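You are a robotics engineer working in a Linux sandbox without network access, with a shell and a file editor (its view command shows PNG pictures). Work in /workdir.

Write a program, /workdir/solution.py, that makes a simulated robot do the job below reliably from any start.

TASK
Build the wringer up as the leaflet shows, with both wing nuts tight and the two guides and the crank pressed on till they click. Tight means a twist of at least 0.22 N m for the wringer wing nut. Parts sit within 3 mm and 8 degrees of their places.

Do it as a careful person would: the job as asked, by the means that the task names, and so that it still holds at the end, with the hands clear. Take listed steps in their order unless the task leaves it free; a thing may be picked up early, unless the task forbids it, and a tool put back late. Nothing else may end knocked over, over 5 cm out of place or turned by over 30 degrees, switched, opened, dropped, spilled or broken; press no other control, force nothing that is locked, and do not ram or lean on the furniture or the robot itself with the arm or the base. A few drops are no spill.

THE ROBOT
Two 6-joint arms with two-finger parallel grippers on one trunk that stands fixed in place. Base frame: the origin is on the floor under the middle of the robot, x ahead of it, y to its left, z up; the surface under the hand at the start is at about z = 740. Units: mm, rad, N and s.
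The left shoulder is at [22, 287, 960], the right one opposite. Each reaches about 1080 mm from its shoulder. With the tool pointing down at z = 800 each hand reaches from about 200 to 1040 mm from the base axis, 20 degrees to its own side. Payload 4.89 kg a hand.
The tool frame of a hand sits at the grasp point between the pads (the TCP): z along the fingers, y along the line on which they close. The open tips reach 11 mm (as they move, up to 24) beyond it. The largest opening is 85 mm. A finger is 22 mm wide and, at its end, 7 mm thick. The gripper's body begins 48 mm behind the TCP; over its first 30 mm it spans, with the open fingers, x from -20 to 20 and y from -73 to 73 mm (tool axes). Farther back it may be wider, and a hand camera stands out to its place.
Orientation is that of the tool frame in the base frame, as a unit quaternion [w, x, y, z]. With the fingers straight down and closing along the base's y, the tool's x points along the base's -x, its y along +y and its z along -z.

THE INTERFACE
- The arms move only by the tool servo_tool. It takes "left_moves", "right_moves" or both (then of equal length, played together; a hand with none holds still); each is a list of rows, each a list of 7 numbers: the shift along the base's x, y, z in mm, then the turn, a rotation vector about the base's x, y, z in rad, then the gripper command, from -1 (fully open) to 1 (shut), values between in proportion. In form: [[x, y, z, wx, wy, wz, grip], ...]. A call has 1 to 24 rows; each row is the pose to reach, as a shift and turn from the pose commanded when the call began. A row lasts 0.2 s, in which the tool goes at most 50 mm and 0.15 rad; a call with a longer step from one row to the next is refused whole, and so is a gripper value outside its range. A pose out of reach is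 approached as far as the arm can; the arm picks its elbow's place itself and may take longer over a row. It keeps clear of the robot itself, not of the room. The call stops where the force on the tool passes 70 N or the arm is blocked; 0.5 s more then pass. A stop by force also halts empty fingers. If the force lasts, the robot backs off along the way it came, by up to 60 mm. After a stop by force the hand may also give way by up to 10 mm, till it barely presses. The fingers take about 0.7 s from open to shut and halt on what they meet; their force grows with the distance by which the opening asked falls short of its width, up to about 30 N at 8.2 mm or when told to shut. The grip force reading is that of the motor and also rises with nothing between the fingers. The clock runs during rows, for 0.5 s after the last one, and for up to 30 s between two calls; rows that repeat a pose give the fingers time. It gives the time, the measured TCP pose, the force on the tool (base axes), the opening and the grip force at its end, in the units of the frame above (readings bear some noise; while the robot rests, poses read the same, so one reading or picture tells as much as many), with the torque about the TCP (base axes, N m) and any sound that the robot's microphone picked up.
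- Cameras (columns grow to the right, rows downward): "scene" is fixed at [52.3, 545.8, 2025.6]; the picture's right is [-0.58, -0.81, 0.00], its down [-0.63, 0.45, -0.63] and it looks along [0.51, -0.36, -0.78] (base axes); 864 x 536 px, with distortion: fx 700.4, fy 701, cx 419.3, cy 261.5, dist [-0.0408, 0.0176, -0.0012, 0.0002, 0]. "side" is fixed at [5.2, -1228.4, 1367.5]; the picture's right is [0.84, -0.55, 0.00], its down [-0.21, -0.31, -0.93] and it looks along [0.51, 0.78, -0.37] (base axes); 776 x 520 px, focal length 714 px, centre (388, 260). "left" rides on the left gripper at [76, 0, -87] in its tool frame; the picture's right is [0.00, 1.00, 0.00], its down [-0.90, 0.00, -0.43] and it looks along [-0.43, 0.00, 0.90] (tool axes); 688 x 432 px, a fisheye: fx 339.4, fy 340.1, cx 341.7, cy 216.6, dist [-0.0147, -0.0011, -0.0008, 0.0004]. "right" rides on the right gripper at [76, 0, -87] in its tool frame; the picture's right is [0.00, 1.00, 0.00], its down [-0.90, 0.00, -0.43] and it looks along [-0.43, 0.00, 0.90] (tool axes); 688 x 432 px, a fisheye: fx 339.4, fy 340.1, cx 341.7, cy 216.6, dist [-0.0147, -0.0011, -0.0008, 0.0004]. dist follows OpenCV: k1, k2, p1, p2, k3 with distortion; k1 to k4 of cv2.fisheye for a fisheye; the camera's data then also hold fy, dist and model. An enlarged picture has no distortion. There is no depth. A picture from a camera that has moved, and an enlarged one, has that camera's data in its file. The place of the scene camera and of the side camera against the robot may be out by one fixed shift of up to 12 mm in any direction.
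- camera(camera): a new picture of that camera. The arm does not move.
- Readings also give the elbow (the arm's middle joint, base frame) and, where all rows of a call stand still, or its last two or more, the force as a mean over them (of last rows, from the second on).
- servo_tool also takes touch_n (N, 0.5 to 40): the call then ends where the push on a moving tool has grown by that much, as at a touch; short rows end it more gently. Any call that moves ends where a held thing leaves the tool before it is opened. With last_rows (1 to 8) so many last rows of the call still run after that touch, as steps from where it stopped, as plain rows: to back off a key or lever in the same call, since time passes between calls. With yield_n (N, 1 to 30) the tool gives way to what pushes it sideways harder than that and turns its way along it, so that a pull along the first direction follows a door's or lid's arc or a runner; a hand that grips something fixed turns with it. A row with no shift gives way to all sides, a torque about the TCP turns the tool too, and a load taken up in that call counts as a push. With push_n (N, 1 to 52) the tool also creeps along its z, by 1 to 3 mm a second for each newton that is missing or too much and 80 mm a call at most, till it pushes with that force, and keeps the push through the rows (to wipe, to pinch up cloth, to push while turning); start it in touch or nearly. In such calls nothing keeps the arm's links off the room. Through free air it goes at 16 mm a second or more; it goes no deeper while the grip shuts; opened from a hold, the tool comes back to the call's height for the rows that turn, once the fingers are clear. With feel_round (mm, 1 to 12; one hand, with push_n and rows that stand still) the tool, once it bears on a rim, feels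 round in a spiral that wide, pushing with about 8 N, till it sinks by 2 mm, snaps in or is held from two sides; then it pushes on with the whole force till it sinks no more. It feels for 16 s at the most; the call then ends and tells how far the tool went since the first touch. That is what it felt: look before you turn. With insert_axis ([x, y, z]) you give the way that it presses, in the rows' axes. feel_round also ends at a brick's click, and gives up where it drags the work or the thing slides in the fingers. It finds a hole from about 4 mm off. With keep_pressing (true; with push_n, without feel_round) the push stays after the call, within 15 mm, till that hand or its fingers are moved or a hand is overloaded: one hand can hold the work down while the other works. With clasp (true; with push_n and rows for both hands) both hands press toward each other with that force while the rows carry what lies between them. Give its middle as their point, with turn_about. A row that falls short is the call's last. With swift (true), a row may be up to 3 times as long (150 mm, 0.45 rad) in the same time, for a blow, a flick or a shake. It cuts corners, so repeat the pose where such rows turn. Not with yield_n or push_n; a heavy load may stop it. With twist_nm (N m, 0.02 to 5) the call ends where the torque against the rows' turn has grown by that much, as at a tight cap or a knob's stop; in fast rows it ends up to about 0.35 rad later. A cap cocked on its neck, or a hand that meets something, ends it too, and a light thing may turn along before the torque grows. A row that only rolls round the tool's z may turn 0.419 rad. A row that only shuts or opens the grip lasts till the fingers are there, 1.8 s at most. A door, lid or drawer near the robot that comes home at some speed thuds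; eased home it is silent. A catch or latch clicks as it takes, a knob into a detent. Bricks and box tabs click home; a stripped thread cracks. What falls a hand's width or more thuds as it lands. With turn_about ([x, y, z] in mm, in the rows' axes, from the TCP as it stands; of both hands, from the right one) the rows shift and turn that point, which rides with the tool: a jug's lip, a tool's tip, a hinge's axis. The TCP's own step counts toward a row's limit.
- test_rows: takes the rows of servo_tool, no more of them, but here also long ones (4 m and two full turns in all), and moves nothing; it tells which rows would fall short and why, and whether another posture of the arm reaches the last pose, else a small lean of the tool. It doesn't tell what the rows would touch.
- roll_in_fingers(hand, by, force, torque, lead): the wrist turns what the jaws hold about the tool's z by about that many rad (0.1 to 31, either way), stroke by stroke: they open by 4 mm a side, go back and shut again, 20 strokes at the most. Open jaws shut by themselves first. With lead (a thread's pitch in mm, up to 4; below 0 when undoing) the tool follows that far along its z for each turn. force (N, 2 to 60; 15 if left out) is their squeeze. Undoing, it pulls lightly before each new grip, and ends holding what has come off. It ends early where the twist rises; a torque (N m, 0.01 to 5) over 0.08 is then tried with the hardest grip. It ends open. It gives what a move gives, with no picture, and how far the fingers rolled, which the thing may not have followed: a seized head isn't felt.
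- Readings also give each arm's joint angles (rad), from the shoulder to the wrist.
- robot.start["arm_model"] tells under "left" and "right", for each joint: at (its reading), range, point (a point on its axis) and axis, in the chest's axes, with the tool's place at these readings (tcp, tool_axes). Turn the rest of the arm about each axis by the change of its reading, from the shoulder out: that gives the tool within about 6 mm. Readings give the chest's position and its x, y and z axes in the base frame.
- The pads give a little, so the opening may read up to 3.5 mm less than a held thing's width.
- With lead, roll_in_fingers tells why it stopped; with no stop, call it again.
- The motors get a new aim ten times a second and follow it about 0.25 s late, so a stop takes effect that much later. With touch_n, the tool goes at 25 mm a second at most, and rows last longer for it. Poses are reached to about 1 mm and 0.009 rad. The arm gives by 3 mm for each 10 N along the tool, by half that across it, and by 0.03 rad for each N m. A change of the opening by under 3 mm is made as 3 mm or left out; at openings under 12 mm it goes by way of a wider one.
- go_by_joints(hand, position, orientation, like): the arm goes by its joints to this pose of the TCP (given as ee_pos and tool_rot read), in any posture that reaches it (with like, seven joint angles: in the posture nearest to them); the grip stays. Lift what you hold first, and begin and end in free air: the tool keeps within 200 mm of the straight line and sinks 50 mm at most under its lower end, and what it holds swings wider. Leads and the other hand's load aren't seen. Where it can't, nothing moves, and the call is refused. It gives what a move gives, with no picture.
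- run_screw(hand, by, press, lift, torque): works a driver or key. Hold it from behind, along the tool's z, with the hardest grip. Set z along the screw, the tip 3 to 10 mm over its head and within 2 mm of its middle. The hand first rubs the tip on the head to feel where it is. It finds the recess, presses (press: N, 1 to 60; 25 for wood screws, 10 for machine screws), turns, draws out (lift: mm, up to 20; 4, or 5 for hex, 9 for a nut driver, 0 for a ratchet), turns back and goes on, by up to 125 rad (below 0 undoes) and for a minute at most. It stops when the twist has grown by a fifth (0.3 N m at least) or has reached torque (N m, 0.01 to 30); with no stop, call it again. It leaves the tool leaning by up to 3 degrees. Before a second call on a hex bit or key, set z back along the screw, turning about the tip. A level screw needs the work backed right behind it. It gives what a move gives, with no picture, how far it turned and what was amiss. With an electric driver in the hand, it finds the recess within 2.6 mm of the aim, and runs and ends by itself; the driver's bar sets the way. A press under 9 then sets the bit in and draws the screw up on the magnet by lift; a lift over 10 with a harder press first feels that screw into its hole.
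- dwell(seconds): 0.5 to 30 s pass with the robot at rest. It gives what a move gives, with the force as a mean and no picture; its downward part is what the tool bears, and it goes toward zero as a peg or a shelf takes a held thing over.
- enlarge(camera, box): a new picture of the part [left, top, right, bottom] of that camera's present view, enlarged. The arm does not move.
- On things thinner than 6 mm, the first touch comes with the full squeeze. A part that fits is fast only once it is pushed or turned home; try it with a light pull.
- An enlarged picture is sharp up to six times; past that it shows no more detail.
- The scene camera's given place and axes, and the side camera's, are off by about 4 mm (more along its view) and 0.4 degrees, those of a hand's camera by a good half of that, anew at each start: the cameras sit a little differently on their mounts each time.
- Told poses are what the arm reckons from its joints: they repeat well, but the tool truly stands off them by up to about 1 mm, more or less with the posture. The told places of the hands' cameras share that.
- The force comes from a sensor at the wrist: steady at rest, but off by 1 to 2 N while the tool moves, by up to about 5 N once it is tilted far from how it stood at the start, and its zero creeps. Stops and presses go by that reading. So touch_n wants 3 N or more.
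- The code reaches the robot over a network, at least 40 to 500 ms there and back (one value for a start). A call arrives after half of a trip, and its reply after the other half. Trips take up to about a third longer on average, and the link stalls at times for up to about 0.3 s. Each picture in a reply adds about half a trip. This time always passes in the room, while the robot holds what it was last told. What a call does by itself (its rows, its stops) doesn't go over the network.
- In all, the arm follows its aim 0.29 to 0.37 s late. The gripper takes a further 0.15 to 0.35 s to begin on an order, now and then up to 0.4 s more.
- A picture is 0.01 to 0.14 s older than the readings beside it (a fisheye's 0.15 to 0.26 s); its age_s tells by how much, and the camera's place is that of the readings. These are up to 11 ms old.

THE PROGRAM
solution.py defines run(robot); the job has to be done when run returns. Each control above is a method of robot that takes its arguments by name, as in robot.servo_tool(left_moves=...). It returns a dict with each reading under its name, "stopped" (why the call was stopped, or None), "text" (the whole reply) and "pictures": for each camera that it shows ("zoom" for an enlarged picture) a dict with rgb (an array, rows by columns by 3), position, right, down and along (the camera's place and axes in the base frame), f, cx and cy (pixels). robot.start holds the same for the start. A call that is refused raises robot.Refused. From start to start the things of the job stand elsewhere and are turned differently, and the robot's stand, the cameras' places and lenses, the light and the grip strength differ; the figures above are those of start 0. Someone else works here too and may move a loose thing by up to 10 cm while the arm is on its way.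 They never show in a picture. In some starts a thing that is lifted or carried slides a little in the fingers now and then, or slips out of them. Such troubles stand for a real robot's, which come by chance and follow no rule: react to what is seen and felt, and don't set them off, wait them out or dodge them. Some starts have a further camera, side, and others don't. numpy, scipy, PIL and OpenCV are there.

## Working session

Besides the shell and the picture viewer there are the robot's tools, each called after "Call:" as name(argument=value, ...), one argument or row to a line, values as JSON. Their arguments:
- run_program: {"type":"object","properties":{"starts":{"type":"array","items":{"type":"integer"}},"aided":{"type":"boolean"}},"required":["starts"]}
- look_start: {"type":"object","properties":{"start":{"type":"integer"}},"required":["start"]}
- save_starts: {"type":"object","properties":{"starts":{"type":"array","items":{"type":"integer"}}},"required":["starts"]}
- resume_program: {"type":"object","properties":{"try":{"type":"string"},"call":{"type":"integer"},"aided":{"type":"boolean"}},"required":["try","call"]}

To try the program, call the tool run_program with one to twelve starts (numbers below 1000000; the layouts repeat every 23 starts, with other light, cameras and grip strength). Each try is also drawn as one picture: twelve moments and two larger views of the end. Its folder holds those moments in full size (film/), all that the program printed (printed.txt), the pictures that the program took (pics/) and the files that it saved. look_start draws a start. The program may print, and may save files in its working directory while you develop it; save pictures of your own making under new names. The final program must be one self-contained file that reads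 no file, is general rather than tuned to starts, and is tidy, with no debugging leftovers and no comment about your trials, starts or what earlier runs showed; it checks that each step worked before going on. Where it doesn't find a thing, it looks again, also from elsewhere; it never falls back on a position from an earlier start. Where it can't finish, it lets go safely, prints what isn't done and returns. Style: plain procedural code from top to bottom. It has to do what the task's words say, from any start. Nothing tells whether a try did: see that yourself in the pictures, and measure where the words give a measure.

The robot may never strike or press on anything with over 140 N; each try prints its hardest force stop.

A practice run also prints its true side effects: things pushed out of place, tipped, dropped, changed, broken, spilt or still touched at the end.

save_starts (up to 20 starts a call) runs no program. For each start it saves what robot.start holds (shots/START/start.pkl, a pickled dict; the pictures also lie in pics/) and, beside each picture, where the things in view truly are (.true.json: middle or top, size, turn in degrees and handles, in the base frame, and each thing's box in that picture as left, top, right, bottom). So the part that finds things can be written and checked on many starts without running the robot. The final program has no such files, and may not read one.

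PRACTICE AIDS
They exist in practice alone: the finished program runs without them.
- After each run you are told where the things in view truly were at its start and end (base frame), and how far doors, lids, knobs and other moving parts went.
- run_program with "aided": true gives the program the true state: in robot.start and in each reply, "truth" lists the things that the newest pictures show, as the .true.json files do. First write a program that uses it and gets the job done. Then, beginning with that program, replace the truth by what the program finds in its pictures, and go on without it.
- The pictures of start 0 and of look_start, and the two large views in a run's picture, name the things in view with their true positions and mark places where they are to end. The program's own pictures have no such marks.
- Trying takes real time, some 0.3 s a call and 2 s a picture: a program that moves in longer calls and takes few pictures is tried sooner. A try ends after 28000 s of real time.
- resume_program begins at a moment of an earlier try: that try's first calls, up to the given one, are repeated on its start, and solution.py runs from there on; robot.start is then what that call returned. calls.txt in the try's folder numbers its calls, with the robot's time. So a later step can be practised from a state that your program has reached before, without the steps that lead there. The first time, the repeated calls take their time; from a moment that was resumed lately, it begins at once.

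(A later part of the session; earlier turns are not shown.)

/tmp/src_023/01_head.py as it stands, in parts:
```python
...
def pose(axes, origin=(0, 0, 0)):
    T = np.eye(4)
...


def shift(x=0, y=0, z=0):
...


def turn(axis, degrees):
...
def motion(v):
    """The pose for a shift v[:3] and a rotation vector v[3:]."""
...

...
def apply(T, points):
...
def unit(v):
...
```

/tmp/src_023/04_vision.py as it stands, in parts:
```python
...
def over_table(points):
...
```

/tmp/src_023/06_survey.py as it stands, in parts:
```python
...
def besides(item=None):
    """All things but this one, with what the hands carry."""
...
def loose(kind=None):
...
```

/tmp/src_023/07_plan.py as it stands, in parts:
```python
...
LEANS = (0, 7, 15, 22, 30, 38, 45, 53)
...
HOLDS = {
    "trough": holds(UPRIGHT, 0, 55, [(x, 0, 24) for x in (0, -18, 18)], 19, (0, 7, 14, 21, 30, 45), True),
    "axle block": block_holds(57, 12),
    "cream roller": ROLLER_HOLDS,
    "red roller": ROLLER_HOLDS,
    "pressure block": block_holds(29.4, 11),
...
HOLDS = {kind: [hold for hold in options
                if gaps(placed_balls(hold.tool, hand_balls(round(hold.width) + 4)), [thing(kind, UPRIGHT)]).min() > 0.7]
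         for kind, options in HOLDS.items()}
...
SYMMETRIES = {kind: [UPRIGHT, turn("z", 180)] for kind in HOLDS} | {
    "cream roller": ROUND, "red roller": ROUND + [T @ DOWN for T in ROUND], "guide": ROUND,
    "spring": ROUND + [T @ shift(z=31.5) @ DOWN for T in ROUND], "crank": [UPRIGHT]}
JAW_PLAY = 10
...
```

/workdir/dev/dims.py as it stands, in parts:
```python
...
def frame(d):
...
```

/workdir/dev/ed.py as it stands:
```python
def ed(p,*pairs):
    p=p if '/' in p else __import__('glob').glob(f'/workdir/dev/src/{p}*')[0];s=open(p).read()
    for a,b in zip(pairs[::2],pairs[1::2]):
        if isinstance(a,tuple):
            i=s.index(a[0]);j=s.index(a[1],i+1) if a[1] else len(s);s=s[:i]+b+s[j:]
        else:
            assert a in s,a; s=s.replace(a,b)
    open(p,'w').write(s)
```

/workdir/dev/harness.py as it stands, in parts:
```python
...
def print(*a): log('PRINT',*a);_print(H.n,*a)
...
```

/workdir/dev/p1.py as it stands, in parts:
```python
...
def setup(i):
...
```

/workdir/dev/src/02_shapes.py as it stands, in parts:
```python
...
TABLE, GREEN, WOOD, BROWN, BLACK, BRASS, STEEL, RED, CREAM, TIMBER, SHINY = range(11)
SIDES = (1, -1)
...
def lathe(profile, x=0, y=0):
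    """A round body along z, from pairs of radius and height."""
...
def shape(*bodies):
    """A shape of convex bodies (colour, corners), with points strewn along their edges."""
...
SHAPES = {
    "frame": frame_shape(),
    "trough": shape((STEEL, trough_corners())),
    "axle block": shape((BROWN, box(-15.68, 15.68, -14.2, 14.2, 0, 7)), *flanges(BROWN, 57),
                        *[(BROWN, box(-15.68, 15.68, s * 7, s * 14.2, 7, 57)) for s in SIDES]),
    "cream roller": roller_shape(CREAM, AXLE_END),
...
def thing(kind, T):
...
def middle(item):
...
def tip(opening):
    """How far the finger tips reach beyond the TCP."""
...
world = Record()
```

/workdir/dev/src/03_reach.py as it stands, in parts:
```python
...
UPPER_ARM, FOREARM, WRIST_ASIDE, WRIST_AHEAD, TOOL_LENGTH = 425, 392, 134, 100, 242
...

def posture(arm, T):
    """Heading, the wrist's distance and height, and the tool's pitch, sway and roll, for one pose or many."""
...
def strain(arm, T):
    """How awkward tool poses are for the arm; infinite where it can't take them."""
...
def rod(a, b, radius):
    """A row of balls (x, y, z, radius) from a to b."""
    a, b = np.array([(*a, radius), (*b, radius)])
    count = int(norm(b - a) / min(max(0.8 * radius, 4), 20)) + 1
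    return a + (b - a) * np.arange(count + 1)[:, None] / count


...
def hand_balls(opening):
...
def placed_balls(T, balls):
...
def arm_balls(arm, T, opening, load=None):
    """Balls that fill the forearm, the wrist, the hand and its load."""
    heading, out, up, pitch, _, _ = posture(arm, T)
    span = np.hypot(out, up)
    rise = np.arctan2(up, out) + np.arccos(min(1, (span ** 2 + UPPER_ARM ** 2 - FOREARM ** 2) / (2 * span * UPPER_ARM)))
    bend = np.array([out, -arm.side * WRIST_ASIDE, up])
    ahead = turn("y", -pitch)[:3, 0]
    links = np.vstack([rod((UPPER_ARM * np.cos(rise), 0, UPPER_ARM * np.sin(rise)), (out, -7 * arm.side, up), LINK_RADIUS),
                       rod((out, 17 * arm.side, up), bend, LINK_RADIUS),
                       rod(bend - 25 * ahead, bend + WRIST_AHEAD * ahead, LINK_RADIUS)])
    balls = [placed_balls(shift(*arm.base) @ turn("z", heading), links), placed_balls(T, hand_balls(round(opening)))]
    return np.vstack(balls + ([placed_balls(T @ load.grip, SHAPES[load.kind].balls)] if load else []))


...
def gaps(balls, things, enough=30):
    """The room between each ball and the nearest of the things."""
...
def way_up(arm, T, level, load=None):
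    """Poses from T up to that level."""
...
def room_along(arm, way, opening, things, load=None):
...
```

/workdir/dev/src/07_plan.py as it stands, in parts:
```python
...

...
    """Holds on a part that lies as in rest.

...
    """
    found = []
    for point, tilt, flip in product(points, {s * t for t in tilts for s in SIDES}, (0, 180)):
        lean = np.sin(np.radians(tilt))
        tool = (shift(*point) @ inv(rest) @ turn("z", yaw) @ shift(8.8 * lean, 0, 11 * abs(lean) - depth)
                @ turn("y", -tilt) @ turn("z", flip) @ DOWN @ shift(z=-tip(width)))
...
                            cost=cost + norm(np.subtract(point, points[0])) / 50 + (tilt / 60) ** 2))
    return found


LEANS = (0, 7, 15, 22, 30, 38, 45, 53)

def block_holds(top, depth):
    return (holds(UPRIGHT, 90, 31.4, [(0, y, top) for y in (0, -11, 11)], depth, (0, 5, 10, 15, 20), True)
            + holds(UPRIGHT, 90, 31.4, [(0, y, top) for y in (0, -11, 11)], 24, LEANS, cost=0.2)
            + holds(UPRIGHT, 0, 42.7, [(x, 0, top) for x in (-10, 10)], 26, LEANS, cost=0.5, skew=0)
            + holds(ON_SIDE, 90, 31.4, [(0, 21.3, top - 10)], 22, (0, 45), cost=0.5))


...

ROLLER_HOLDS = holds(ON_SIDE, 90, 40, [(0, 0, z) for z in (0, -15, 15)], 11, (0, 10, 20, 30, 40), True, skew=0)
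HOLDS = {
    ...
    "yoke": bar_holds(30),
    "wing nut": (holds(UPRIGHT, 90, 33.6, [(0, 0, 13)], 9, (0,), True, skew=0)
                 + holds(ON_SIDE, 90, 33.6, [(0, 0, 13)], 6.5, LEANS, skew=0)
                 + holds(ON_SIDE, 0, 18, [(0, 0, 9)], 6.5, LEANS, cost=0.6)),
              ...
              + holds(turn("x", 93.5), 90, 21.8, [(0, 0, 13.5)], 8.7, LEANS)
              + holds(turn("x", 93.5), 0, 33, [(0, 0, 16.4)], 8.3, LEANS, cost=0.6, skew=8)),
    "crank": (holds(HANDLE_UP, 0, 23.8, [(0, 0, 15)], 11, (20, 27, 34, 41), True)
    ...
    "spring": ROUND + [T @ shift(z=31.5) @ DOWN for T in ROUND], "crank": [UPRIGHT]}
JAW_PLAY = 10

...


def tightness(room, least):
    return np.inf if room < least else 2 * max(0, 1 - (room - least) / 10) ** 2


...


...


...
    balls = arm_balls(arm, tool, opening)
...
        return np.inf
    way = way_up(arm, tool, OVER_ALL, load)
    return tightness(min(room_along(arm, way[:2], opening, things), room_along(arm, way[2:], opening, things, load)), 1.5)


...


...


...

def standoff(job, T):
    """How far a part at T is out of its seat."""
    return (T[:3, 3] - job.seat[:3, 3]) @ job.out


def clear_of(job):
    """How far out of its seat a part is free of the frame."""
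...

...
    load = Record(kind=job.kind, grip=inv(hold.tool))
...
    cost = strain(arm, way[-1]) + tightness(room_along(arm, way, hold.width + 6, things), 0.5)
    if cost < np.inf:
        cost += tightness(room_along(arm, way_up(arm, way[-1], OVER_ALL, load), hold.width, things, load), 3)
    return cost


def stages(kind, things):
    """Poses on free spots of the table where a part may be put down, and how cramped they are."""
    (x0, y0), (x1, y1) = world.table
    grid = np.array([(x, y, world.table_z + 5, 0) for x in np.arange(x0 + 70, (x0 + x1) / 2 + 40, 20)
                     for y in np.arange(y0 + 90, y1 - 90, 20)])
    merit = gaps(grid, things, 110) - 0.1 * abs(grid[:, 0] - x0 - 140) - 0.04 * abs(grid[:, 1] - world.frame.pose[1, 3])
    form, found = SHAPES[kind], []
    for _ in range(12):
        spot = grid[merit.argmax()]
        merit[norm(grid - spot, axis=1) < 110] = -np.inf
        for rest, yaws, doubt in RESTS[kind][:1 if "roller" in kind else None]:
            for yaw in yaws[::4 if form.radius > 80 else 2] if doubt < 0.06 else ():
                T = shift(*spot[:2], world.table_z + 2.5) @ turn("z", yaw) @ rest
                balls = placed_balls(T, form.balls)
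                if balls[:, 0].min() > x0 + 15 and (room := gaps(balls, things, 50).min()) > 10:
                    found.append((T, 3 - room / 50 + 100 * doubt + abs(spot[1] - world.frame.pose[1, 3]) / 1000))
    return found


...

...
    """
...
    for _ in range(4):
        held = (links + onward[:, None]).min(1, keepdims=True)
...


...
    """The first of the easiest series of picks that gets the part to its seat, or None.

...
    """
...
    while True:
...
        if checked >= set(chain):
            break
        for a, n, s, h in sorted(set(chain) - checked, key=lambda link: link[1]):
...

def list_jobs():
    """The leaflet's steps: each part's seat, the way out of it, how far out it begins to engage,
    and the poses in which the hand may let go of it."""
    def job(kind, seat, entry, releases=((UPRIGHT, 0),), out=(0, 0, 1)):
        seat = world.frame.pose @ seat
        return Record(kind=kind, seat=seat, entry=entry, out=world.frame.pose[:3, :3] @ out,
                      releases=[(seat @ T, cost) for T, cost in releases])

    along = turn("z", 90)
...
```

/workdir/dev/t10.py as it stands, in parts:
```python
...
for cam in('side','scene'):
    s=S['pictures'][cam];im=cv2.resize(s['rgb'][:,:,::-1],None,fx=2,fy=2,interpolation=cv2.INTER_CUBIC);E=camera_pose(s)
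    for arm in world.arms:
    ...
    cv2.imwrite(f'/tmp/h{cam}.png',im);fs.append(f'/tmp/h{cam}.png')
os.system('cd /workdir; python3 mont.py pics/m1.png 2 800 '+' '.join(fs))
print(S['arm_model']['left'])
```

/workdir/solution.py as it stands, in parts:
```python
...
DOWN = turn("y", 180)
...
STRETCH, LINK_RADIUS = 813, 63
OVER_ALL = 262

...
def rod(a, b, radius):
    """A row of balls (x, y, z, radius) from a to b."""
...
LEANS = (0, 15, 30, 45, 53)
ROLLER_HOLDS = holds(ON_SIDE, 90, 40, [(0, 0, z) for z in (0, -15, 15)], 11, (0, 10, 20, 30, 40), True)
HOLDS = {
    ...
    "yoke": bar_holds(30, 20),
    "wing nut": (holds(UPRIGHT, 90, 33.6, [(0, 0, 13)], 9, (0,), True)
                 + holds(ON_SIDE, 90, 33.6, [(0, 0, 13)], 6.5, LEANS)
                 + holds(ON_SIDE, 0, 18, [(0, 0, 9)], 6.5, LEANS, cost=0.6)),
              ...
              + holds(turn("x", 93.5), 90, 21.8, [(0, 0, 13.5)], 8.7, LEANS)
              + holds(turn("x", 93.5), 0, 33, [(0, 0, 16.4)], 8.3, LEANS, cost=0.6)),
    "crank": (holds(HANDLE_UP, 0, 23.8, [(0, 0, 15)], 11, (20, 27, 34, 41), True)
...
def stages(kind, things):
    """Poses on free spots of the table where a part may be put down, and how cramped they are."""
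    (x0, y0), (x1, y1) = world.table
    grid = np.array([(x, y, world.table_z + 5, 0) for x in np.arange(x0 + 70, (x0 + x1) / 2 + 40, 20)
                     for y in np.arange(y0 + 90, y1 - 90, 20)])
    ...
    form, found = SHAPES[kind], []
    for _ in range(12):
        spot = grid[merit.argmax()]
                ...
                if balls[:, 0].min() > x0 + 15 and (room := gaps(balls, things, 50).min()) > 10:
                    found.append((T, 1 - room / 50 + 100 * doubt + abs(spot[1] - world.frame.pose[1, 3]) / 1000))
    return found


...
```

```bash
cd /workdir/dev; cp -r src /tmp/src_023; python3 - <<'EOF'
from ed import ed
ed('03','STRETCH, LINK_RADIUS = 813, 47','STRETCH, LINK_RADIUS = 813, 43','OVER_ALL = 262','OVER_ALL = 270',
'rod((out, 18 * arm.side, up), bend','rod((out, 17 * arm.side, up), bend',
'max(0.8 * radius, 4)','np.clip(0.8 * radius, 4, 20)')
ed('03','np.clip(0.8 * radius, 4, 20)','min(max(0.8 * radius, 4), 20)')
ed('07',('def holds(','LEANS ='),
'''def holds(rest, yaw, width, points, depth, tilts, fits=False, cost=0.0, skew=32):
    """Holds on a part that lies as in rest.

    The jaws close along y turned by yaw; the fingers lean by each tilt and reach that deep below
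    each point. With fits, the part can be fitted from these holds. Shutting jaws turn a part
    straight that lies askew by up to skew degrees.
    """
    found = []
    for point, tilt, flip in product(points, {s * t for t in tilts for s in SIDES}, (0, 180)):
        lean = np.sin(np.radians(tilt))
        tool = (shift(*point) @ inv(rest) @ turn("z", yaw) @ shift(8.8 * lean, 0, 11 * abs(lean) - depth)
                @ turn("y", -tilt) @ turn("z", flip) @ DOWN @ shift(z=-tip(width)))
        found.append(Record(tool=tool, width=width, fits=fits, skew=skew,
                            cost=cost + norm(np.subtract(point, points[0])) / 50 + (tilt / 60) ** 2))
    return found


''',
'for x in (-10, 10)], 26, LEANS, cost=0.5)','for x in (-10, 10)], 26, LEANS, cost=0.5, skew=0)',
'11, (0, 10, 20, 30, 40), True)','11, (0, 10, 20, 30, 40), True, skew=0)',
'9, (0,), True)','9, (0,), True, skew=0)',
'[(0, 0, 13)], 6.5, LEANS)','[(0, 0, 13)], 6.5, LEANS, skew=0)',
'8.3, LEANS, cost=0.6)','8.3, LEANS, cost=0.6, skew=8)',
'JAW_PLAY = 10\n','''JAW_PLAY = 10

# Ways to come at a part: how far askew, how much wider than the hold the jaws open, and the cost.
APPROACHES = [(0, JAW_PLAY, 0), (0, 5.5, 3)] + [(s * a, 6 + 0.7 * a, 2.5 + a / 8) for a in (8, 16, 24, 32) for s in SIDES]
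''',
('def table_cost(','def standoff('),
'''def tool_poses(kind, T):
    """The tool's poses on a part at T, by symmetry and hold."""
    return (T @ SYMMETRIES[kind])[:, None] @ [hold.tool for hold in HOLDS[kind]]


def reach_costs(kind, tools):
    """How awkward such poses are, by arm, symmetry and hold."""
    widths, costs = np.array([(hold.width, hold.cost) for hold in HOLDS[kind]]).T
    rise = tools[..., 2, :]
    lowest = rise[..., 3] + tip(widths) * rise[..., 2] - 11 * abs(rise[..., 0]) - (widths / 2 + 12) * abs(rise[..., 1])
    costs = np.where(lowest > world.table_z, costs + 4 * rise[..., 1] ** 2, np.inf)
    return costs + [strain(arm, tools.reshape(-1, 4, 4)).reshape(costs.shape) for arm in world.arms]


def table_cost(arm, tool, opening, things, load=None):
    """How tight it is for the hand to come down to the table in this pose, and to rise with the load."""
    balls = arm_balls(arm, tool, opening)
    if (balls[:, 2] - 1.15 * balls[:, 3]).min() < world.table_z or gaps(balls, things, 2).min() < 1.5:
        return np.inf
    way = way_up(arm, tool, OVER_ALL, load)
    return tightness(min(room_along(arm, way[:2], opening, things), room_along(arm, way[2:], opening, things, load)), 1.5)


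def grasps(item):
    """The tool's poses on a part as it lies, for each approach in turn, and their reach costs."""
    square, tools, costs = tool_poses(item.kind, item.pose), [], []
    pivots = square[..., :3, 3] + 17 * square[..., :3, 2]
    for skew, _, cost in APPROACHES:
        tools.append(turn("z", skew) @ square)
        tools[-1][..., :3, 3] += pivots - apply(turn("z", skew), pivots)
        costs.append(reach_costs(item.kind, tools[-1]) + [cost if abs(skew) <= hold.skew else np.inf for hold in HOLDS[item.kind]])
    return np.concatenate(tools), np.concatenate(costs, axis=1)


def approach(item, index):
    return APPROACHES[index // len(SYMMETRIES[item.kind])]


def grasp_cost(arm, item, tool, hold, index, things):
    """How tight it is to take the part with one of its grasps."""
    skew, play, _ = approach(item, index)
    load = Record(kind=item.kind, grip=inv(hold.tool))
    cost = table_cost(arm, tool, hold.width + play, things, load)
    if skew and cost < np.inf:
        turned = placed_balls(tool @ load.grip, SHAPES[item.kind].balls)
        if hold.width + play > 85 or room_along(arm, [tool], hold.width + play, [item]) < 1.5 or gaps(turned, things).min() < 0:
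            return np.inf
    return cost


def access(item, things):
    """The cost of the easiest grasp on a part."""
    tools, costs = grasps(item)
    best = np.inf
    for a, s, h in zip(*np.unravel_index(costs.argsort(axis=None), costs.shape)):
        if costs[a, s, h] >= best - 0.5:
            break
        best = min(best, costs[a, s, h] + grasp_cost(world.arms[a], item, tools[s, h], HOLDS[item.kind][h], s, things))
    return best


''',
('def seat_cost(','def stages('),
'''def seat_cost(arm, job, tool, hold, things):
    """How tight it is to bring a part with this hold to where it is let go."""
    load = Record(kind=job.kind, grip=inv(hold.tool))
    length = clear_of(job) - standoff(job, tool @ load.grip)
    way = [shift(*job.out * d) @ tool for d in np.linspace(0, length, int(length / 15) + 2)]
    cost = strain(arm, way[-1]) + tightness(room_along(arm, way, hold.width + 6, things), 0.5)
    if cost < np.inf:
        cost += tightness(room_along(arm, way_up(arm, way[-1], OVER_ALL, load), hold.width, things, load), 3)
    return cost


''',
('def plan(','def list_jobs('),
'''def cheapest_chain(links, tolls, seated, early):
    """The cheapest way from place 0 to a seated one, as (arm, place, hold) for each taking and letting go.

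    links holds the costs by arm, place and hold. With early, the first leg may not end at the seat.
    """
    onward = np.where(seated, tolls, np.inf)
    for _ in range(4):
        held = (links + onward[:, None]).min(1, keepdims=True)
        onward = np.where(seated, tolls, tolls + (links + held).min((0, 2)))
    chain, place, totals = [], 0, []
    while not seated[place]:
        sums = links[:, place, None] + links + np.where(seated & (early and not chain), np.inf, onward)[:, None]
        if sums.min() == np.inf:
            return [], np.inf
        a, goal, h = np.unravel_index(sums.argmin(), sums.shape)
        chain, place, totals = chain + [(a, place, h), (a, goal, h)], goal, totals + [sums.min()]
    return chain, totals[0]


def plan(item, job, early=False):
    """The first of the easiest series of picks that gets the part to its seat, or None.

    Gives the arm, the hold, the tool's pose on the part and the jaws' opening, the pose to bring
    the part to, whether that is at the seat, and the cost of the whole series.
    """
    things, options = besides(item), HOLDS[item.kind]
    places = job.releases + stages(item.kind, things)
    tools, costs = ([entry] for entry in grasps(item))
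    tools += [tool_poses(item.kind, T) for T, _ in places]
    costs += [reach_costs(item.kind, poses) for poses in tools[1:]]
    seated = np.array([0 < n <= len(job.releases) for n in range(len(tools))])
    tolls = np.array([np.inf] + [toll for _, toll in places])
    links, checked = np.stack([cost.min(1) for cost in costs], axis=1), set()
    links[:, seated[:, None] & [not hold.fits for hold in options]] = np.inf
    while True:
        chain, total = cheapest_chain(links, tolls, seated, early)
        chain = [(a, n, costs[n][a, :, h].argmin(), h) for a, n, h in chain]
        if checked >= set(chain):
            break
        for a, n, s, h in sorted(set(chain) - checked, key=lambda link: link[1]):
            arm, tool, hold = world.arms[a], tools[n][s, h], options[h]
            if n == 0:
                extra = grasp_cost(arm, item, tool, hold, s, things)
            elif seated[n]:
                extra = seat_cost(arm, job, tool, hold, built_before(job) if early else things)
            else:
                extra = table_cost(arm, tool, hold.width + JAW_PLAY, things, Record(kind=item.kind, grip=inv(hold.tool)))
            checked.add((a, n, s, h))
            costs[n][a, s, h] += extra
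            links[a, n, h] = costs[n][a, :, h].min()
            if extra > 0:
                break
    if not chain:
        return None
    (a, _, s, h), (_, n, t, _) = chain[:2]
    return Record(arm=world.arms[a], hold=options[h], grasp=inv(item.pose) @ tools[0][s, h],
                  opening=options[h].width + approach(item, s)[1], goal=tools[n][t, h] @ inv(options[h].tool),
                  last=seated[n], cost=total, chain=chain, tools=[tools[n][s, h] for _, n, s, h in chain])


def built_before(job):
    """The fixed things, and the parts that are in their seats when this job's turn comes."""
    earlier = world.jobs[:[other is job for other in world.jobs].index(True)]
    return [item for item in world.things if item.kind not in HOLDS] + [thing(other.kind, other.seat) for other in earlier]


def shoved(item, point, stroke):
    """The poses that a part passes when a point of it is pushed over the table."""
    form, poses = SHAPES[item.kind], [item.pose]
    point, step = apply(inv(item.pose), point), stroke / 6
    for _ in range(6):
        centre = apply(poses[-1], form.middle)
        lever = (apply(poses[-1], point) - centre) * (1, 1, 0)
        spin = np.cross(lever, step) / (form.radius ** 2 / 3 + lever @ lever)
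        poses.append(shift(*centre + step - np.cross(spin, lever)) @ motion([0, 0, 0, *spin]) @ shift(*-centre) @ poses[-1])
    return poses


def shoving_pose(item, point, stroke, things):
    """The cost, the arm and the pose from which shut fingers best push a point of the part by the stroke."""
    options = []
    for arm, heading, tilt, roll in product(world.arms, range(0, 360, 20), range(5, 60, 10), (0, 90, 180, 270)):
        T = turn("z", heading) @ turn("y", tilt) @ turn("z", roll) @ DOWN @ shift(z=-tip(0))
        T = shift(*point[:2], world.table_z + 3 + 11 * abs(T[2, 0]) + 8 * abs(T[2, 1])) @ T
        options.append((strain(arm, T) + (tilt / 40) ** 2, arm, T))
    best = (np.inf, None, None)
    for cost, arm, T in sorted(options, key=lambda option: option[0]):
        if cost >= best[0] - 0.5:
            break
        while (gap := gaps(placed_balls(T, hand_balls(0)), [item]).min()) < 3.5:
            T = shift(*unit(stroke) * (gap - 4.5)) @ T
        way = [shift(*stroke * share) @ T for share in (0, 1, 0.5)]
        for tool in way:
            cost += table_cost(arm, tool, 0, things) / 2 if cost + strain(arm, tool) < np.inf else np.inf
        best = min(best, (cost, arm, T), key=lambda option: option[0])
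    return best


def plan_shove(item):
    """The push with shut fingers after which the part is easiest to take, or None."""
    things, form, options = besides(item), SHAPES[item.kind], []
    rim = apply(item.pose, form.points) - middle(item)
    room = min(2, gaps(placed_balls(item.pose, form.balls), things).min() - 1)
    for angle, share, length in product(range(0, 360, 30), (0, -0.7, 0.7) if form.radius > 50 else (0,), (25, 50, 80)):
        ahead, aside = turn("z", angle)[:3, :2].T
        lane = rim[abs(rim @ aside - share * (rim @ aside).max()) < 5]
        point = middle(item) + (lane @ ahead).min() * ahead + share * (rim @ aside).max() * aside
        poses = shoved(item, point, length * ahead)
        swept = np.vstack([placed_balls(T, form.balls) for T in poses])
        if over_table(swept).all() and gaps(swept, things).min() > room:
            options.append((access(thing(item.kind, poses[-1]), things) + length / 80, point, length * ahead, poses[-1]))
    best = Record(cost=np.inf)
    for cost, point, stroke, result in sorted(options, key=lambda option: option[0]):
        if cost < best.cost:
            extra, arm, start = shoving_pose(item, point, stroke, things)
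            best = min(best, Record(cost=cost + extra, arm=arm, start=start, stroke=stroke, result=result), key=lambda push: push.cost)
    return best if best.cost < np.inf else None


''',
'found.append((T, 1 - room / 50','found.append((T, 3 - room / 50')
EOF
cat > p8.py <<'EOF'
from p1 import *
def show(p): return f'{p.cost:.1f}'+''.join(('LR'[c[0]] if k%2==0 else '>')+f'{np.degrees(np.arccos(min(1,-T[2,2]))):.0f}' for k,(c,T) in enumerate(zip(p.chain,p.tools)))
def room(t,p): return room_along(p.arm,way_up(p.arm,t.pose@p.grasp,OVER_ALL),p.opening,besides(t))
def get(t,job,early,o):
    for k in range(3):
        if access(t,besides(t))<99:
            p=plan(t,job,early)
            if p and (early or p.cost>4 or room(t,p)<4): o.append(f"{'*'*early}{job.kind[:4]}:{show(p)}/k{approach(t,p.chain[0][2])[0]}/r{room(t,p):.0f}")
            if p: return p
        s=plan_shove(t)
        if not s: break
        o.append(f'{job.kind[:4]}:SHOVE{s.stroke[:2].round()}{s.cost:.1f}{s.arm.name[0]}{np.degrees(np.arccos(-s.start[2,2])):.0f}');t.pose=s.result
    o.append(job.kind[:4]+':NONE')
for i in map(int,sys.argv[1:]):
    setup(i);o=[];t0=time.time();world.jobs=list_jobs()
    for t in loose():
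        job=[j for j in world.jobs if j.kind==t.kind][-1];later=access(t,built_before(job))
        if later==np.inf or later>2.5 and later>access(t,besides(t))+2:
            p=get(t,job,True,o)
            if p: t.pose=shift(z=-2.5)@p.goal
    for job in world.jobs:
        t=min(loose(job.kind),key=lambda t:access(t,besides(t)))
        get(t,job,False,o)
        t.pose=job.seat;t.fitted=True
        if job.kind=='wing nut': world.things.append(thing('wings',job.seat))
    print(i,int(world.frame.pose[1,3]),f'{time.time()-t0:.0f}s',*o,flush=True)
EOF
python3 - <<'EOF'
from ed import ed
ed('02','''    "feed board": shape(''','''    "wings": shape((BRASS, lathe([(11.6, 3.6), (16.8, 10.4), (16.8, 15.4), (13.8, 18.8)]))),
    "feed board": shape(''')
EOF
export OMP_NUM_THREADS=1 OPENBLAS_NUM_THREADS=1; (python3 p8.py 0 1 2 3 4 5 6 7 8 9 > /tmp/a.txt 2>&1 & python3 p8.py 10 11 12 13 14 15 16 17 18 19 > /tmp/b.txt 2>&1; wait); cat /tmp/a.txt /tmp/b.txt
```

```text
0 -100 22s guid:SHOVE[-40.  69.]6.1r55 *guid:8.7R53>7L30>63L20>20/k0/r15 axle:4.9R15>15/k0/r30 feed:11.6L53>53L0>18/k0/r30 cran:7.2R26>61R20>54/k0/r30
1 -100 21s *guid:5.8R14>15R45>49L20>20/k0/r18 wing:6.8R38>38R22>68R0>0/k0/r6 feed:9.8L45>45R0>18/k0/r30 cran:7.2R26>61R20>54/k0/r30
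2 0 21s *feed:22.5L53>53L0>18/k-8/r2 axle:4.7R0>0L0>0/k0/r30 pres:4.5L7>7R10>10/k0/r12 feed:5.6L0>18/k0/r30 cran:7.3R26>61R20>54/k0/r30
3 -150 17s wing:15.3R53>53R22>68R0>0/k24/r4 feed:5.6L0>18/k0/r30 cran:9.8R8>7L26>61R20>54/k0/r30
4 50 19s *wing:10.9R38>38R30>60R0>5/k0/r5 wing:5.8R45>45R0>5/k0/r9 feed:5.6L0>18/k0/r30 cran:12.7R45>43L26>61R20>54/k0/r3
5 -100 20s *guid:9.0R45>0R38>55L20>20/k0/r3 pres:5.2R30>30R10>10/k0/r30 wing:5.0R0>0L22>68R0>0/k0/r12 feed:5.6L0>18/k0/r30 guid:7.0R23>7R30>63L20>20/k0/r9 cran:7.2R26>61R20>54/k0/r30
6 -150 16s feed:5.6L7>19/k0/r30 cran:7.1R26>61R20>54/k0/r30
7 50 17s pres:4.6R15>15L5>5/k0/r30 pres:10.8R45>45R10>10/k-16/r12 wing:5.0L22>68R0>5/k0/r30 feed:5.6L0>18/k0/r30 cran:7.3R26>61R20>54/k0/r30
8 350 29s wing:NONE pres:5.3L7>7L10>10/k0/r11 wing:11.9R45>45L30>60L0>0/k-8/r30 wing:NONE feed:5.7L7>19/k0/r30 cran:7.3R26>61R20>54/k0/r30
9 -50 20s axle:5.0R20>20/k0/r30 feed:10.1L38>38L0>18/k0/r4 cran:10.0R16>14L26>61R20>54/k0/r30
10 50 21s *pres:5.4L30>30R10>10/k0/r11 wing:6.3R22>22L22>68L0>0/k0/r30 wing:11.4R45>45L22>68R0>5/k0/r2 feed:5.6L0>18/k0/r30 cran:7.3R26>61R20>54/k0/r30
11 50 28s wing:SHOVE[80.  0.]2.3r25 *wing:8.0R15>15R38>52R0>5/k0/r12 pres:5.1R30>30R10>10/k0/r14 wing:7.0R38>52R0>5/k0/r2 feed:11.5L53>53R0>18/k0/r30 guid:4.7R46>48L20>20/k0/r25 cran:7.3R26>61R20>54/k0/r30
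12 -100 21s axle:4.9R15>15/k0/r30 wing:5.6R0>0R30>60L0>2/k0/r18 wing:8.3L38>38R22>68R0>0/k0/r3 feed:15.1L45>45L0>18/k24/r30 guid:5.3R0>0R30>63L20>20/k0/r17 cran:9.8R4>5L26>61R20>54/k0/r30
13 -150 19s wing:4.9R0>0R30>60R0>0/k0/r16 feed:5.7L7>19/k0/r30 guid:5.7R21>22R30>63R20>20/k0/r30 cran:7.2R26>61R20>54/k0/r30
14 -50 20s trou:2.2R14>14/k0/r3 pres:4.7R15>15R10>10/k0/r7 feed:5.6L0>18/k0/r30 guid:5.6R21>22R30>63R20>20/k0/r25 guid:7.2R53>7R30>63L20>20/k0/r17 cran:7.2R26>61R20>54/k0/r30
15 -150 26s wing:SHOVE[ -0. -50.]3.1r15 *wing:4.5R38>52R0>0/k0/r3 wing:6.3R7>7R30>60R0>0/k0/r8 feed:9.8L45>45L0>18/k0/r30 guid:5.2R0>0R30>63R20>20/k0/r30 cran:7.2R26>61R20>54/k0/r30
16 -150 27s wing:SHOVE[ -0. -80.]3.0r35 *wing:5.3R0>0R38>52R0>0/k0/r15 feed:17.4R53>53R0>18/k0/r2 guid:5.2R0>0R30>63R20>20/k0/r30 guid:5.4R6>7R30>63R20>20/k0/r19 cran:7.1R26>61R20>54/k0/r30
17 -100 34s axle:4.9R15>15/k0/r30 axle:5.2R10>10/k0/r2 spri:6.2R38>38R0>0/k0/r2 wing:4.8R0>0R22>68R0>0/k0/r27 feed:11.6L22>28/k-16/r30 guid:6.6R30>0R30>63L20>20/k0/r30 cran:7.5R26>61R20>54/k0/r30
18 50 15s wing:5.2R38>52R0>5/k0/r23 feed:5.6L0>18/k0/r30 cran:7.3R26>61R20>54/k0/r30
19 -100 20s axle:4.9R15>15/k0/r30 axle:4.2R15>15/k0/r11 wing:5.4L0>0R22>68L0>2/k0/r30 feed:14.5R45>45R0>18/k16/r15 guid:5.4R14>15R30>63L20>20/k0/r11 cran:7.2R26>61R20>54/k0/r30
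```

```bash
cd /workdir/dev
sed -i 's/fx=2,fy=2/fx=4,fy=4/; s/int(2\*/int(4*/g; s/for cam in(.side.,.scene.)/for cam in("scene",)/; s/\.png.,im)/.png'"'"',im[0:800,1000:3100])/; s/m1.png 2 800/m1.png 1 1500/; /arm_model/d' t10.py; python3 t10.py
cat > p9.py <<'EOF'
from p1 import *
setup(8);it=min(loose('wing nut'),key=lambda t:norm(middle(t)[:2]-(1020,295)));arm=world.arms[0];R=[]
things=besides(it)
for dx,dy in((0,0),(0,25),(0,-25),(25,0),(-25,0),(-60,0),(0,60),(0,-60),(50,0)):
  R=[]
  for pitch,sway,roll in product(range(0,70,2),range(-66,67,3),(0,90,-90,160)):
    T=turn('y',-pitch)@turn('x',sway)@turn('z',roll)@DOWN@shift(z=-tip(0))
    T=shift(1020+dx,295+dy,740+3+11*abs(T[2,0])+8*abs(T[2,1]))@T
    q=posture(arm,T)
    if np.hypot(q[1],q[2])<813 and pitch<70:
        B=arm_balls(arm,T,0)
        if (B[:,2]-B[:,3]).min()>741: R.append((round(gaps(B,things).min(),1),pitch,sway,roll))
  R.sort(reverse=True);print(dx,dy,[tuple(map(float,r)) for r in R[:3]],sum(r[0]>1.5 for r in R))
EOF
python3 p9.py
```

```text
0 0 [(5.9, 12.0, 3.0, 160.0), (5.7, 12.0, 3.0, 0.0), (5.3, 12.0, 3.0, 90.0)] 6
0 25 [(5.4, 12.0, 9.0, 0.0), (5.3, 12.0, 9.0, 90.0), (5.3, 12.0, 9.0, -90.0)] 10
0 -25 [(4.4, 12.0, -3.0, 0.0), (4.2, 12.0, -3.0, 160.0), (4.0, 12.0, -3.0, 90.0)] 4
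25 0 [(-6.4, 18.0, 3.0, 160.0), (-6.7, 18.0, 3.0, 0.0), (-7.3, 18.0, 3.0, 90.0)] 0
-25 0 [(17.0, 46.0, -12.0, 160.0), (17.0, 34.0, -3.0, 160.0), (16.9, 50.0, -15.0, 160.0)] 359
-60 0 [(28.6, 28.0, -21.0, 0.0), (27.6, 28.0, -21.0, 160.0), (27.4, 30.0, -21.0, 0.0)] 570
0 60 [(18.0, 22.0, -57.0, 160.0), (17.7, 26.0, -60.0, 160.0), (16.7, 24.0, -57.0, 160.0)] 80
0 -60 [(4.0, 12.0, -9.0, 0.0), (3.9, 12.0, -9.0, 160.0), (3.9, 12.0, -9.0, 90.0)] 8
50 0 [(-13.9, 30.0, 3.0, 160.0), (-13.9, 30.0, 3.0, 90.0), (-13.9, 30.0, 3.0, 0.0)] 0
```

View /workdir/pics/m1.png

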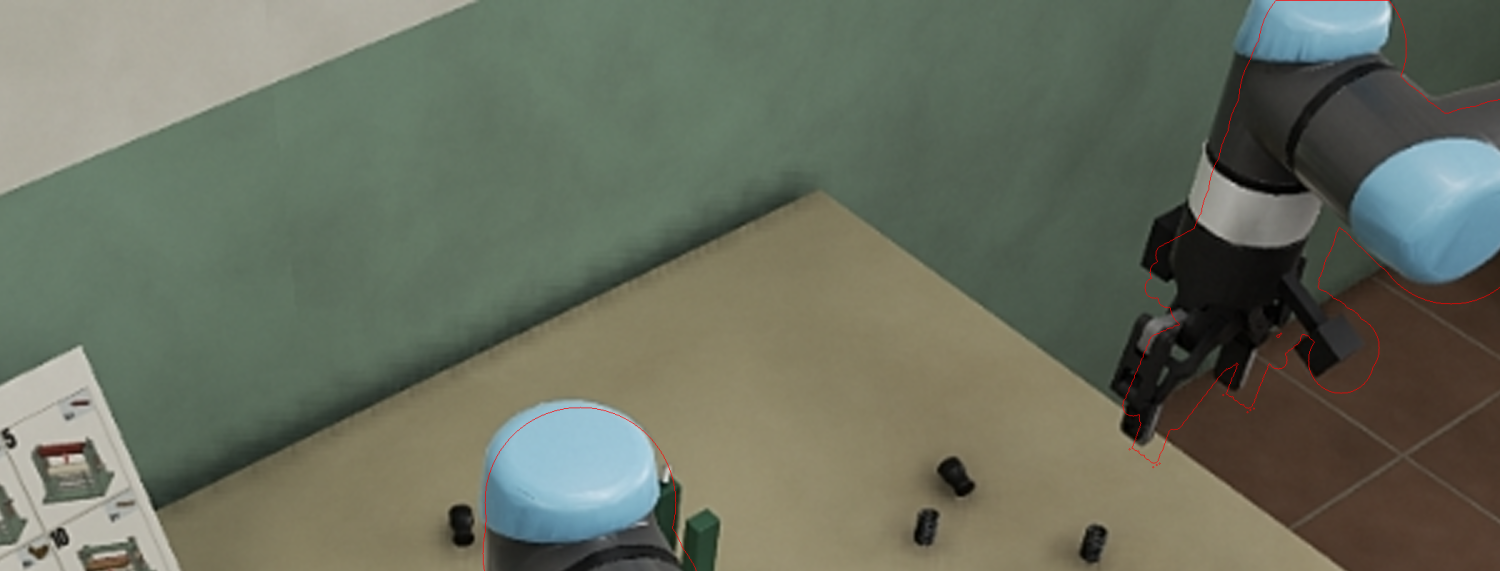

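```bash
cd /workdir/dev; python3 - <<'EOF'
from ed import ed
ed('07',('def shoving_pose(','def plan_shove('),
'''def shoving_pose(item, point, stroke, things):
    """How a finger best pushes a point of the part by the stroke: cost, arm, opening and first pose."""
    options = []
    for opening, heading, tilt, roll in product((0, 85), range(0, 360, 20), (5, 10, 15, 25, 35, 45, 55), range(0, 360, 90)):
        T = turn("z", heading) @ turn("y", tilt) @ turn("z", roll) @ DOWN @ shift(0, opening / 2, -tip(opening))
        balls = placed_balls(T, hand_balls(opening))
        height = 2.5 - (balls[:, 2] - balls[:, 3]).min()
        T = shift(*point[:2], world.table_z + height) @ T
        if height - 11 * abs(T[2, 0]) < 11:
            options += [(strain(arm, T) + (tilt / 40) ** 2 + opening / 85, arm, opening, T) for arm in world.arms]
    best = (np.inf, None, None, None)
    for cost, arm, opening, T in sorted(options, key=lambda option: option[0]):
        if cost >= best[0] - 0.5:
            break
        while (gap := gaps(placed_balls(T, hand_balls(opening)), [item]).min()) < 3.5:
            T, cost = shift(*unit(stroke) * (gap - 4.5)) @ T, cost + (4.5 - gap) / 8
        for tool in (shift(*stroke * share) @ T for share in (0, 1, 0.5)):
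            cost += table_cost(arm, tool, opening, things) / 2 if cost + strain(arm, tool) < 12 else np.inf
        best = min(best, (cost, arm, opening, T), key=lambda option: option[0])
    return best


''',
'"""The push with shut fingers after which','"""The push with a finger after which',
'''            extra, arm, start = shoving_pose(item, point, stroke, things)
            best = min(best, Record(cost=cost + extra, arm=arm, start=start, stroke=stroke, result=result), key=lambda push: push.cost)
''','''            extra, arm, opening, start = shoving_pose(item, point, stroke, things)
            if cost + extra < best.cost:
                best = Record(cost=cost + extra, arm=arm, opening=opening, grasp=inv(item.pose) @ start, stroke=stroke, result=result)
''',
'point, length * ahead, poses[-1]))','point, (length + 4) * ahead, poses[-1]))',
'return np.inf if room < least else 2 * max(0, 1 - (room - least) / 10) ** 2','return np.inf if room < least else 2 * max(0, 1 - (room - least) / 10) ** 2 + 6 * max(0, 1 - (room - least) / 3) ** 2')
ed('/workdir/dev/p8.py',"if access(t,besides(t))<99:","c=access(t,besides(t));s=plan_shove(t) if c>9 else None\n        if not s or s.cost+4>c:","        s=plan_shove(t)\n","","{np.degrees(np.arccos(-s.start[2,2])):.0f}","{np.degrees(np.arccos(-(t.pose@s.grasp)[2,2])):.0f}o{s.opening}/r{room(t,s):.0f}","p.cost>4 or room(t,p)<4","approach(t,p.chain[0][2])[2] or room(t,p)<6")
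EOF
export OMP_NUM_THREADS=1 OPENBLAS_NUM_THREADS=1; (python3 p8.py 0 1 2 3 4 5 6 7 8 9 > /tmp/a.txt 2>&1 & python3 p8.py 10 11 12 13 14 15 16 17 18 19 > /tmp/b.txt 2>&1; wait); cat /tmp/a.txt /tmp/b.txt
```

```text
0 -100 22s guid:SHOVE[-42.  73.]9.9r55o0/r6 *guid:8.7R53>7L30>63L20>20/k0/r15
1 -100 21s *guid:5.8R14>15R45>49L20>20/k0/r18 wing:6.8R38>38R22>68R0>0/k0/r6
2 0 33s feed:SHOVE[ -0. -29.]8.7l55o0/r12 *feed:15.8L38>38L0>18/k0/r5
3 -150 17s *wing:13.8R53>53R22>68R0>0/k16/r5 pres:2.6R10>10/k0/r4
4 50 19s *wing:10.9R38>38R30>60R0>5/k0/r5 cran:13.9R30>29L26>61R20>54/k8/r13
5 -100 21s *guid:11.1R45>49L20>20/k32/r6
6 -150 16s
7 50 17s pres:10.8R45>45R10>10/k-16/r12
8 350 31s wing:NONE wing:11.9R45>45L30>60L0>0/k-8/r30 wing:NONE
9 -50 19s feed:10.3L45>45L0>18/k0/r4
10 50 24s *pres:5.4L30>30R10>10/k0/r11 wing:15.9R45>45L22>68R0>5/k-24/r4
11 50 40s wing:SHOVE[84.  0.]3.8r35o0/r7 *wing:8.0R15>15R38>52R0>5/k0/r12
12 -100 22s wing:8.6L45>45R22>68R0>0/k0/r4 feed:15.1L45>45L0>18/k24/r30
13 -150 18s
14 -50 20s trou:4.3R14>14/k0/r3
15 -150 32s wing:SHOVE[ -0. -54.]4.7r5o85/r5 *wing:5.3R38>52R0>0/k0/r3
16 -150 36s *feed:16.5R53>53R0>18/k0/r9 wing:SHOVE[ -0. -54.]5.4r15o0/r5 *wing:7.1R0>0R30>60R0>0/k0/r6
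17 -100 62s axle:6.6R10>10/k8/r13 spri:9.8R45>45R0>0/k0/r2 feed:11.7L22>28/k-16/r30
18 50 17s pres:2.9R20>20/k0/r4
19 -100 21s feed:14.5R45>45R0>18/k16/r15
```

```bash
cd /workdir/dev; cat > p9.py <<'EOF'
from p1 import *
setup(8);it=min(loose('wing nut'),key=lambda t:norm(middle(t)[:2]-(1020,295)));arm=world.arms[0];things=besides(it)
print([(t.kind,middle(t).round()) for t in things if norm(middle(t)-middle(it))<200])
for d in((-25,0),(-50,0),(-80,0),(-22,12),(-22,-12),(-43,25),(-43,-25),(0,50),(0,80)): print(d,round(access(thing(it.kind,shift(*d)@it.pose),things),1),end='; ')
print()
for dx,dy in((15,0),(13,-10),(13,10),(20,0)):
  R=[]
  for pitch,sway,roll in product(range(0,20,1),range(-12,13,3),(60,90,120,-60,-90,-120)):
    T=turn('y',-pitch)@turn('x',sway)@turn('z',roll)@DOWN@shift(0,42.5,-tip(85));B=placed_balls(T,hand_balls(85));h=2.5-(B[:,2]-B[:,3]).min()
    T=shift(1020+dx,295+dy,740+h)@T
    if strain(arm,T)<99: R.append((round(room_along(arm,[T],85,things),1),pitch,sway,roll,round(h-11*abs(T[2,0]))))
  R.sort(reverse=True);print(dx,dy,[tuple(map(float,r)) for r in R[:3]],sum(r[0]>1.5 for r in R))
EOF
python3 p9.py
```

```text
[('pressure block', array([935., 412., 761.]))]
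(-25, 0) 6.0; (-50, 0) 0.9; (-80, 0) 0.9; (-22, 12) 6.0; (-22, -12) 1.3; (-43, 25) 1.5; (-43, -25) 0.5; (0, 50) inf; (0, 80) inf; 
15 0 [(10.2, 5.0, 3.0, 90.0, 10.0), (9.1, 6.0, 3.0, 90.0, 12.0), (7.9, 7.0, 3.0, 90.0, 14.0)] 26
13 -10 [(8.7, 5.0, 0.0, 90.0, 11.0), (7.6, 6.0, 0.0, 90.0, 12.0), (7.2, 6.0, 6.0, 60.0, 6.0)] 29
13 10 [(8.6, 5.0, 6.0, 90.0, 10.0), (8.2, 6.0, 6.0, 90.0, 12.0), (7.9, 7.0, 6.0, 90.0, 14.0)] 16
20 0 [(7.9, 7.0, 3.0, 90.0, 14.0), (6.6, 8.0, 3.0, 90.0, 15.0), (5.5, 9.0, 3.0, 90.0, 17.0)] 15
```

```bash
cd /workdir/dev; python3 - <<'EOF'
from ed import ed
ed('07',('def shoving_pose(','def plan_shove('),
'''@lru_cache(maxsize=None)
def pushers(opening):
    """Tool poses with a finger's tip closely over the origin, and the whole hand over its level."""
    found = []
    for heading, tilt, roll in product(range(0, 360, 20), (3, 6, 9, 13, 18, 25, 35, 45, 55), range(0, 360, 30)):
        T = turn("z", heading) @ turn("y", tilt) @ turn("z", roll) @ DOWN @ shift(0, opening / 2, -tip(opening))
        balls = placed_balls(T, hand_balls(opening))
        height = 2 - (balls[:, 2] - balls[:, 3]).min()
        if height - 9 * abs(T[2, 0]) < 9:
            found.append(shift(z=height) @ T)
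    return np.array(found)


def shoving_pose(item, point, stroke, things, limit):
    """How a finger best pushes a point of the part by the stroke: cost, arm, opening and first pose."""
    options = []
    for arm, opening in product(world.arms, (0, 85)):
        poses = shift(*point[:2], world.table_z) @ pushers(opening)
        costs = np.maximum(strain(arm, poses), strain(arm, shift(*stroke) @ poses)) + 4 + 4 * poses[:, 2, 2] + opening / 85
        options += [(cost, arm, opening, T) for cost, T in zip(costs, poses)]
    best = (limit, None, None, None)
    for cost, arm, opening, T in sorted(options, key=lambda option: option[0]):
        if cost >= best[0] - 0.5:
            break
        if gaps(arm_balls(arm, T, opening), things, 1).min() > 0:
            while (gap := gaps(placed_balls(T, hand_balls(opening)), [item]).min()) < 3:
                T, cost = shift(*unit(stroke) * (gap - 4)) @ T, cost + (4 - gap) / 8
            for tool in (shift(*stroke * share) @ T for share in (0, 1, 0.5)):
                cost += table_cost(arm, tool, opening, things) / 2 if max(cost, strain(arm, tool)) < best[0] else np.inf
            best = min(best, (cost, arm, opening, T), key=lambda option: option[0])
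    return best


''',
('        if cost < best.cost:\n            extra','    return best if best.cost'),
'''        if cost < best.cost:
            extra, arm, opening, start = shoving_pose(item, point, stroke, things, best.cost - cost)
            if arm:
                best = Record(cost=cost + extra, arm=arm, opening=opening, grasp=inv(item.pose) @ start, stroke=stroke, result=result)
''')
EOF
export OMP_NUM_THREADS=1 OPENBLAS_NUM_THREADS=1; (python3 p8.py 8 0 2 > /tmp/a.txt 2>&1 & python3 p8.py 11 15 16 17 > /tmp/b.txt 2>&1; wait); cat /tmp/a.txt /tmp/b.txt
```

```text
8 350 26s wing:SHOVE[ 0. 29.]11.4l3o85/r8 *wing:13.2L15>15L30>60L0>0/k-8/r4 wing:11.9R45>45L30>60L0>0/k-8/r30
0 -100 21s guid:SHOVE[-42.  73.]8.3r55o0/r9 *guid:8.7R53>7L30>63L20>20/k0/r15
2 0 29s feed:SHOVE[ 0. 84.]8.8l35o0/r6 *feed:12.6L38>38L0>18/k-8/r9
11 50 43s wing:SHOVE[84.  0.]3.4r45o0/r8 *wing:8.0R15>15R38>52R0>5/k0/r12
15 -150 33s wing:SHOVE[ -0. -54.]5.4r25o0/r4 *wing:5.3R38>52R0>0/k0/r3
16 -150 38s *feed:16.5R53>53R0>18/k0/r9 wing:SHOVE[ -0. -84.]5.4r25o0/r4 *wing:5.3R0>0R38>52R0>0/k0/r15
17 -100 58s axle:6.6R10>10/k8/r13 spri:9.8R45>45R0>0/k0/r2 feed:11.7L22>28/k-16/r30
```

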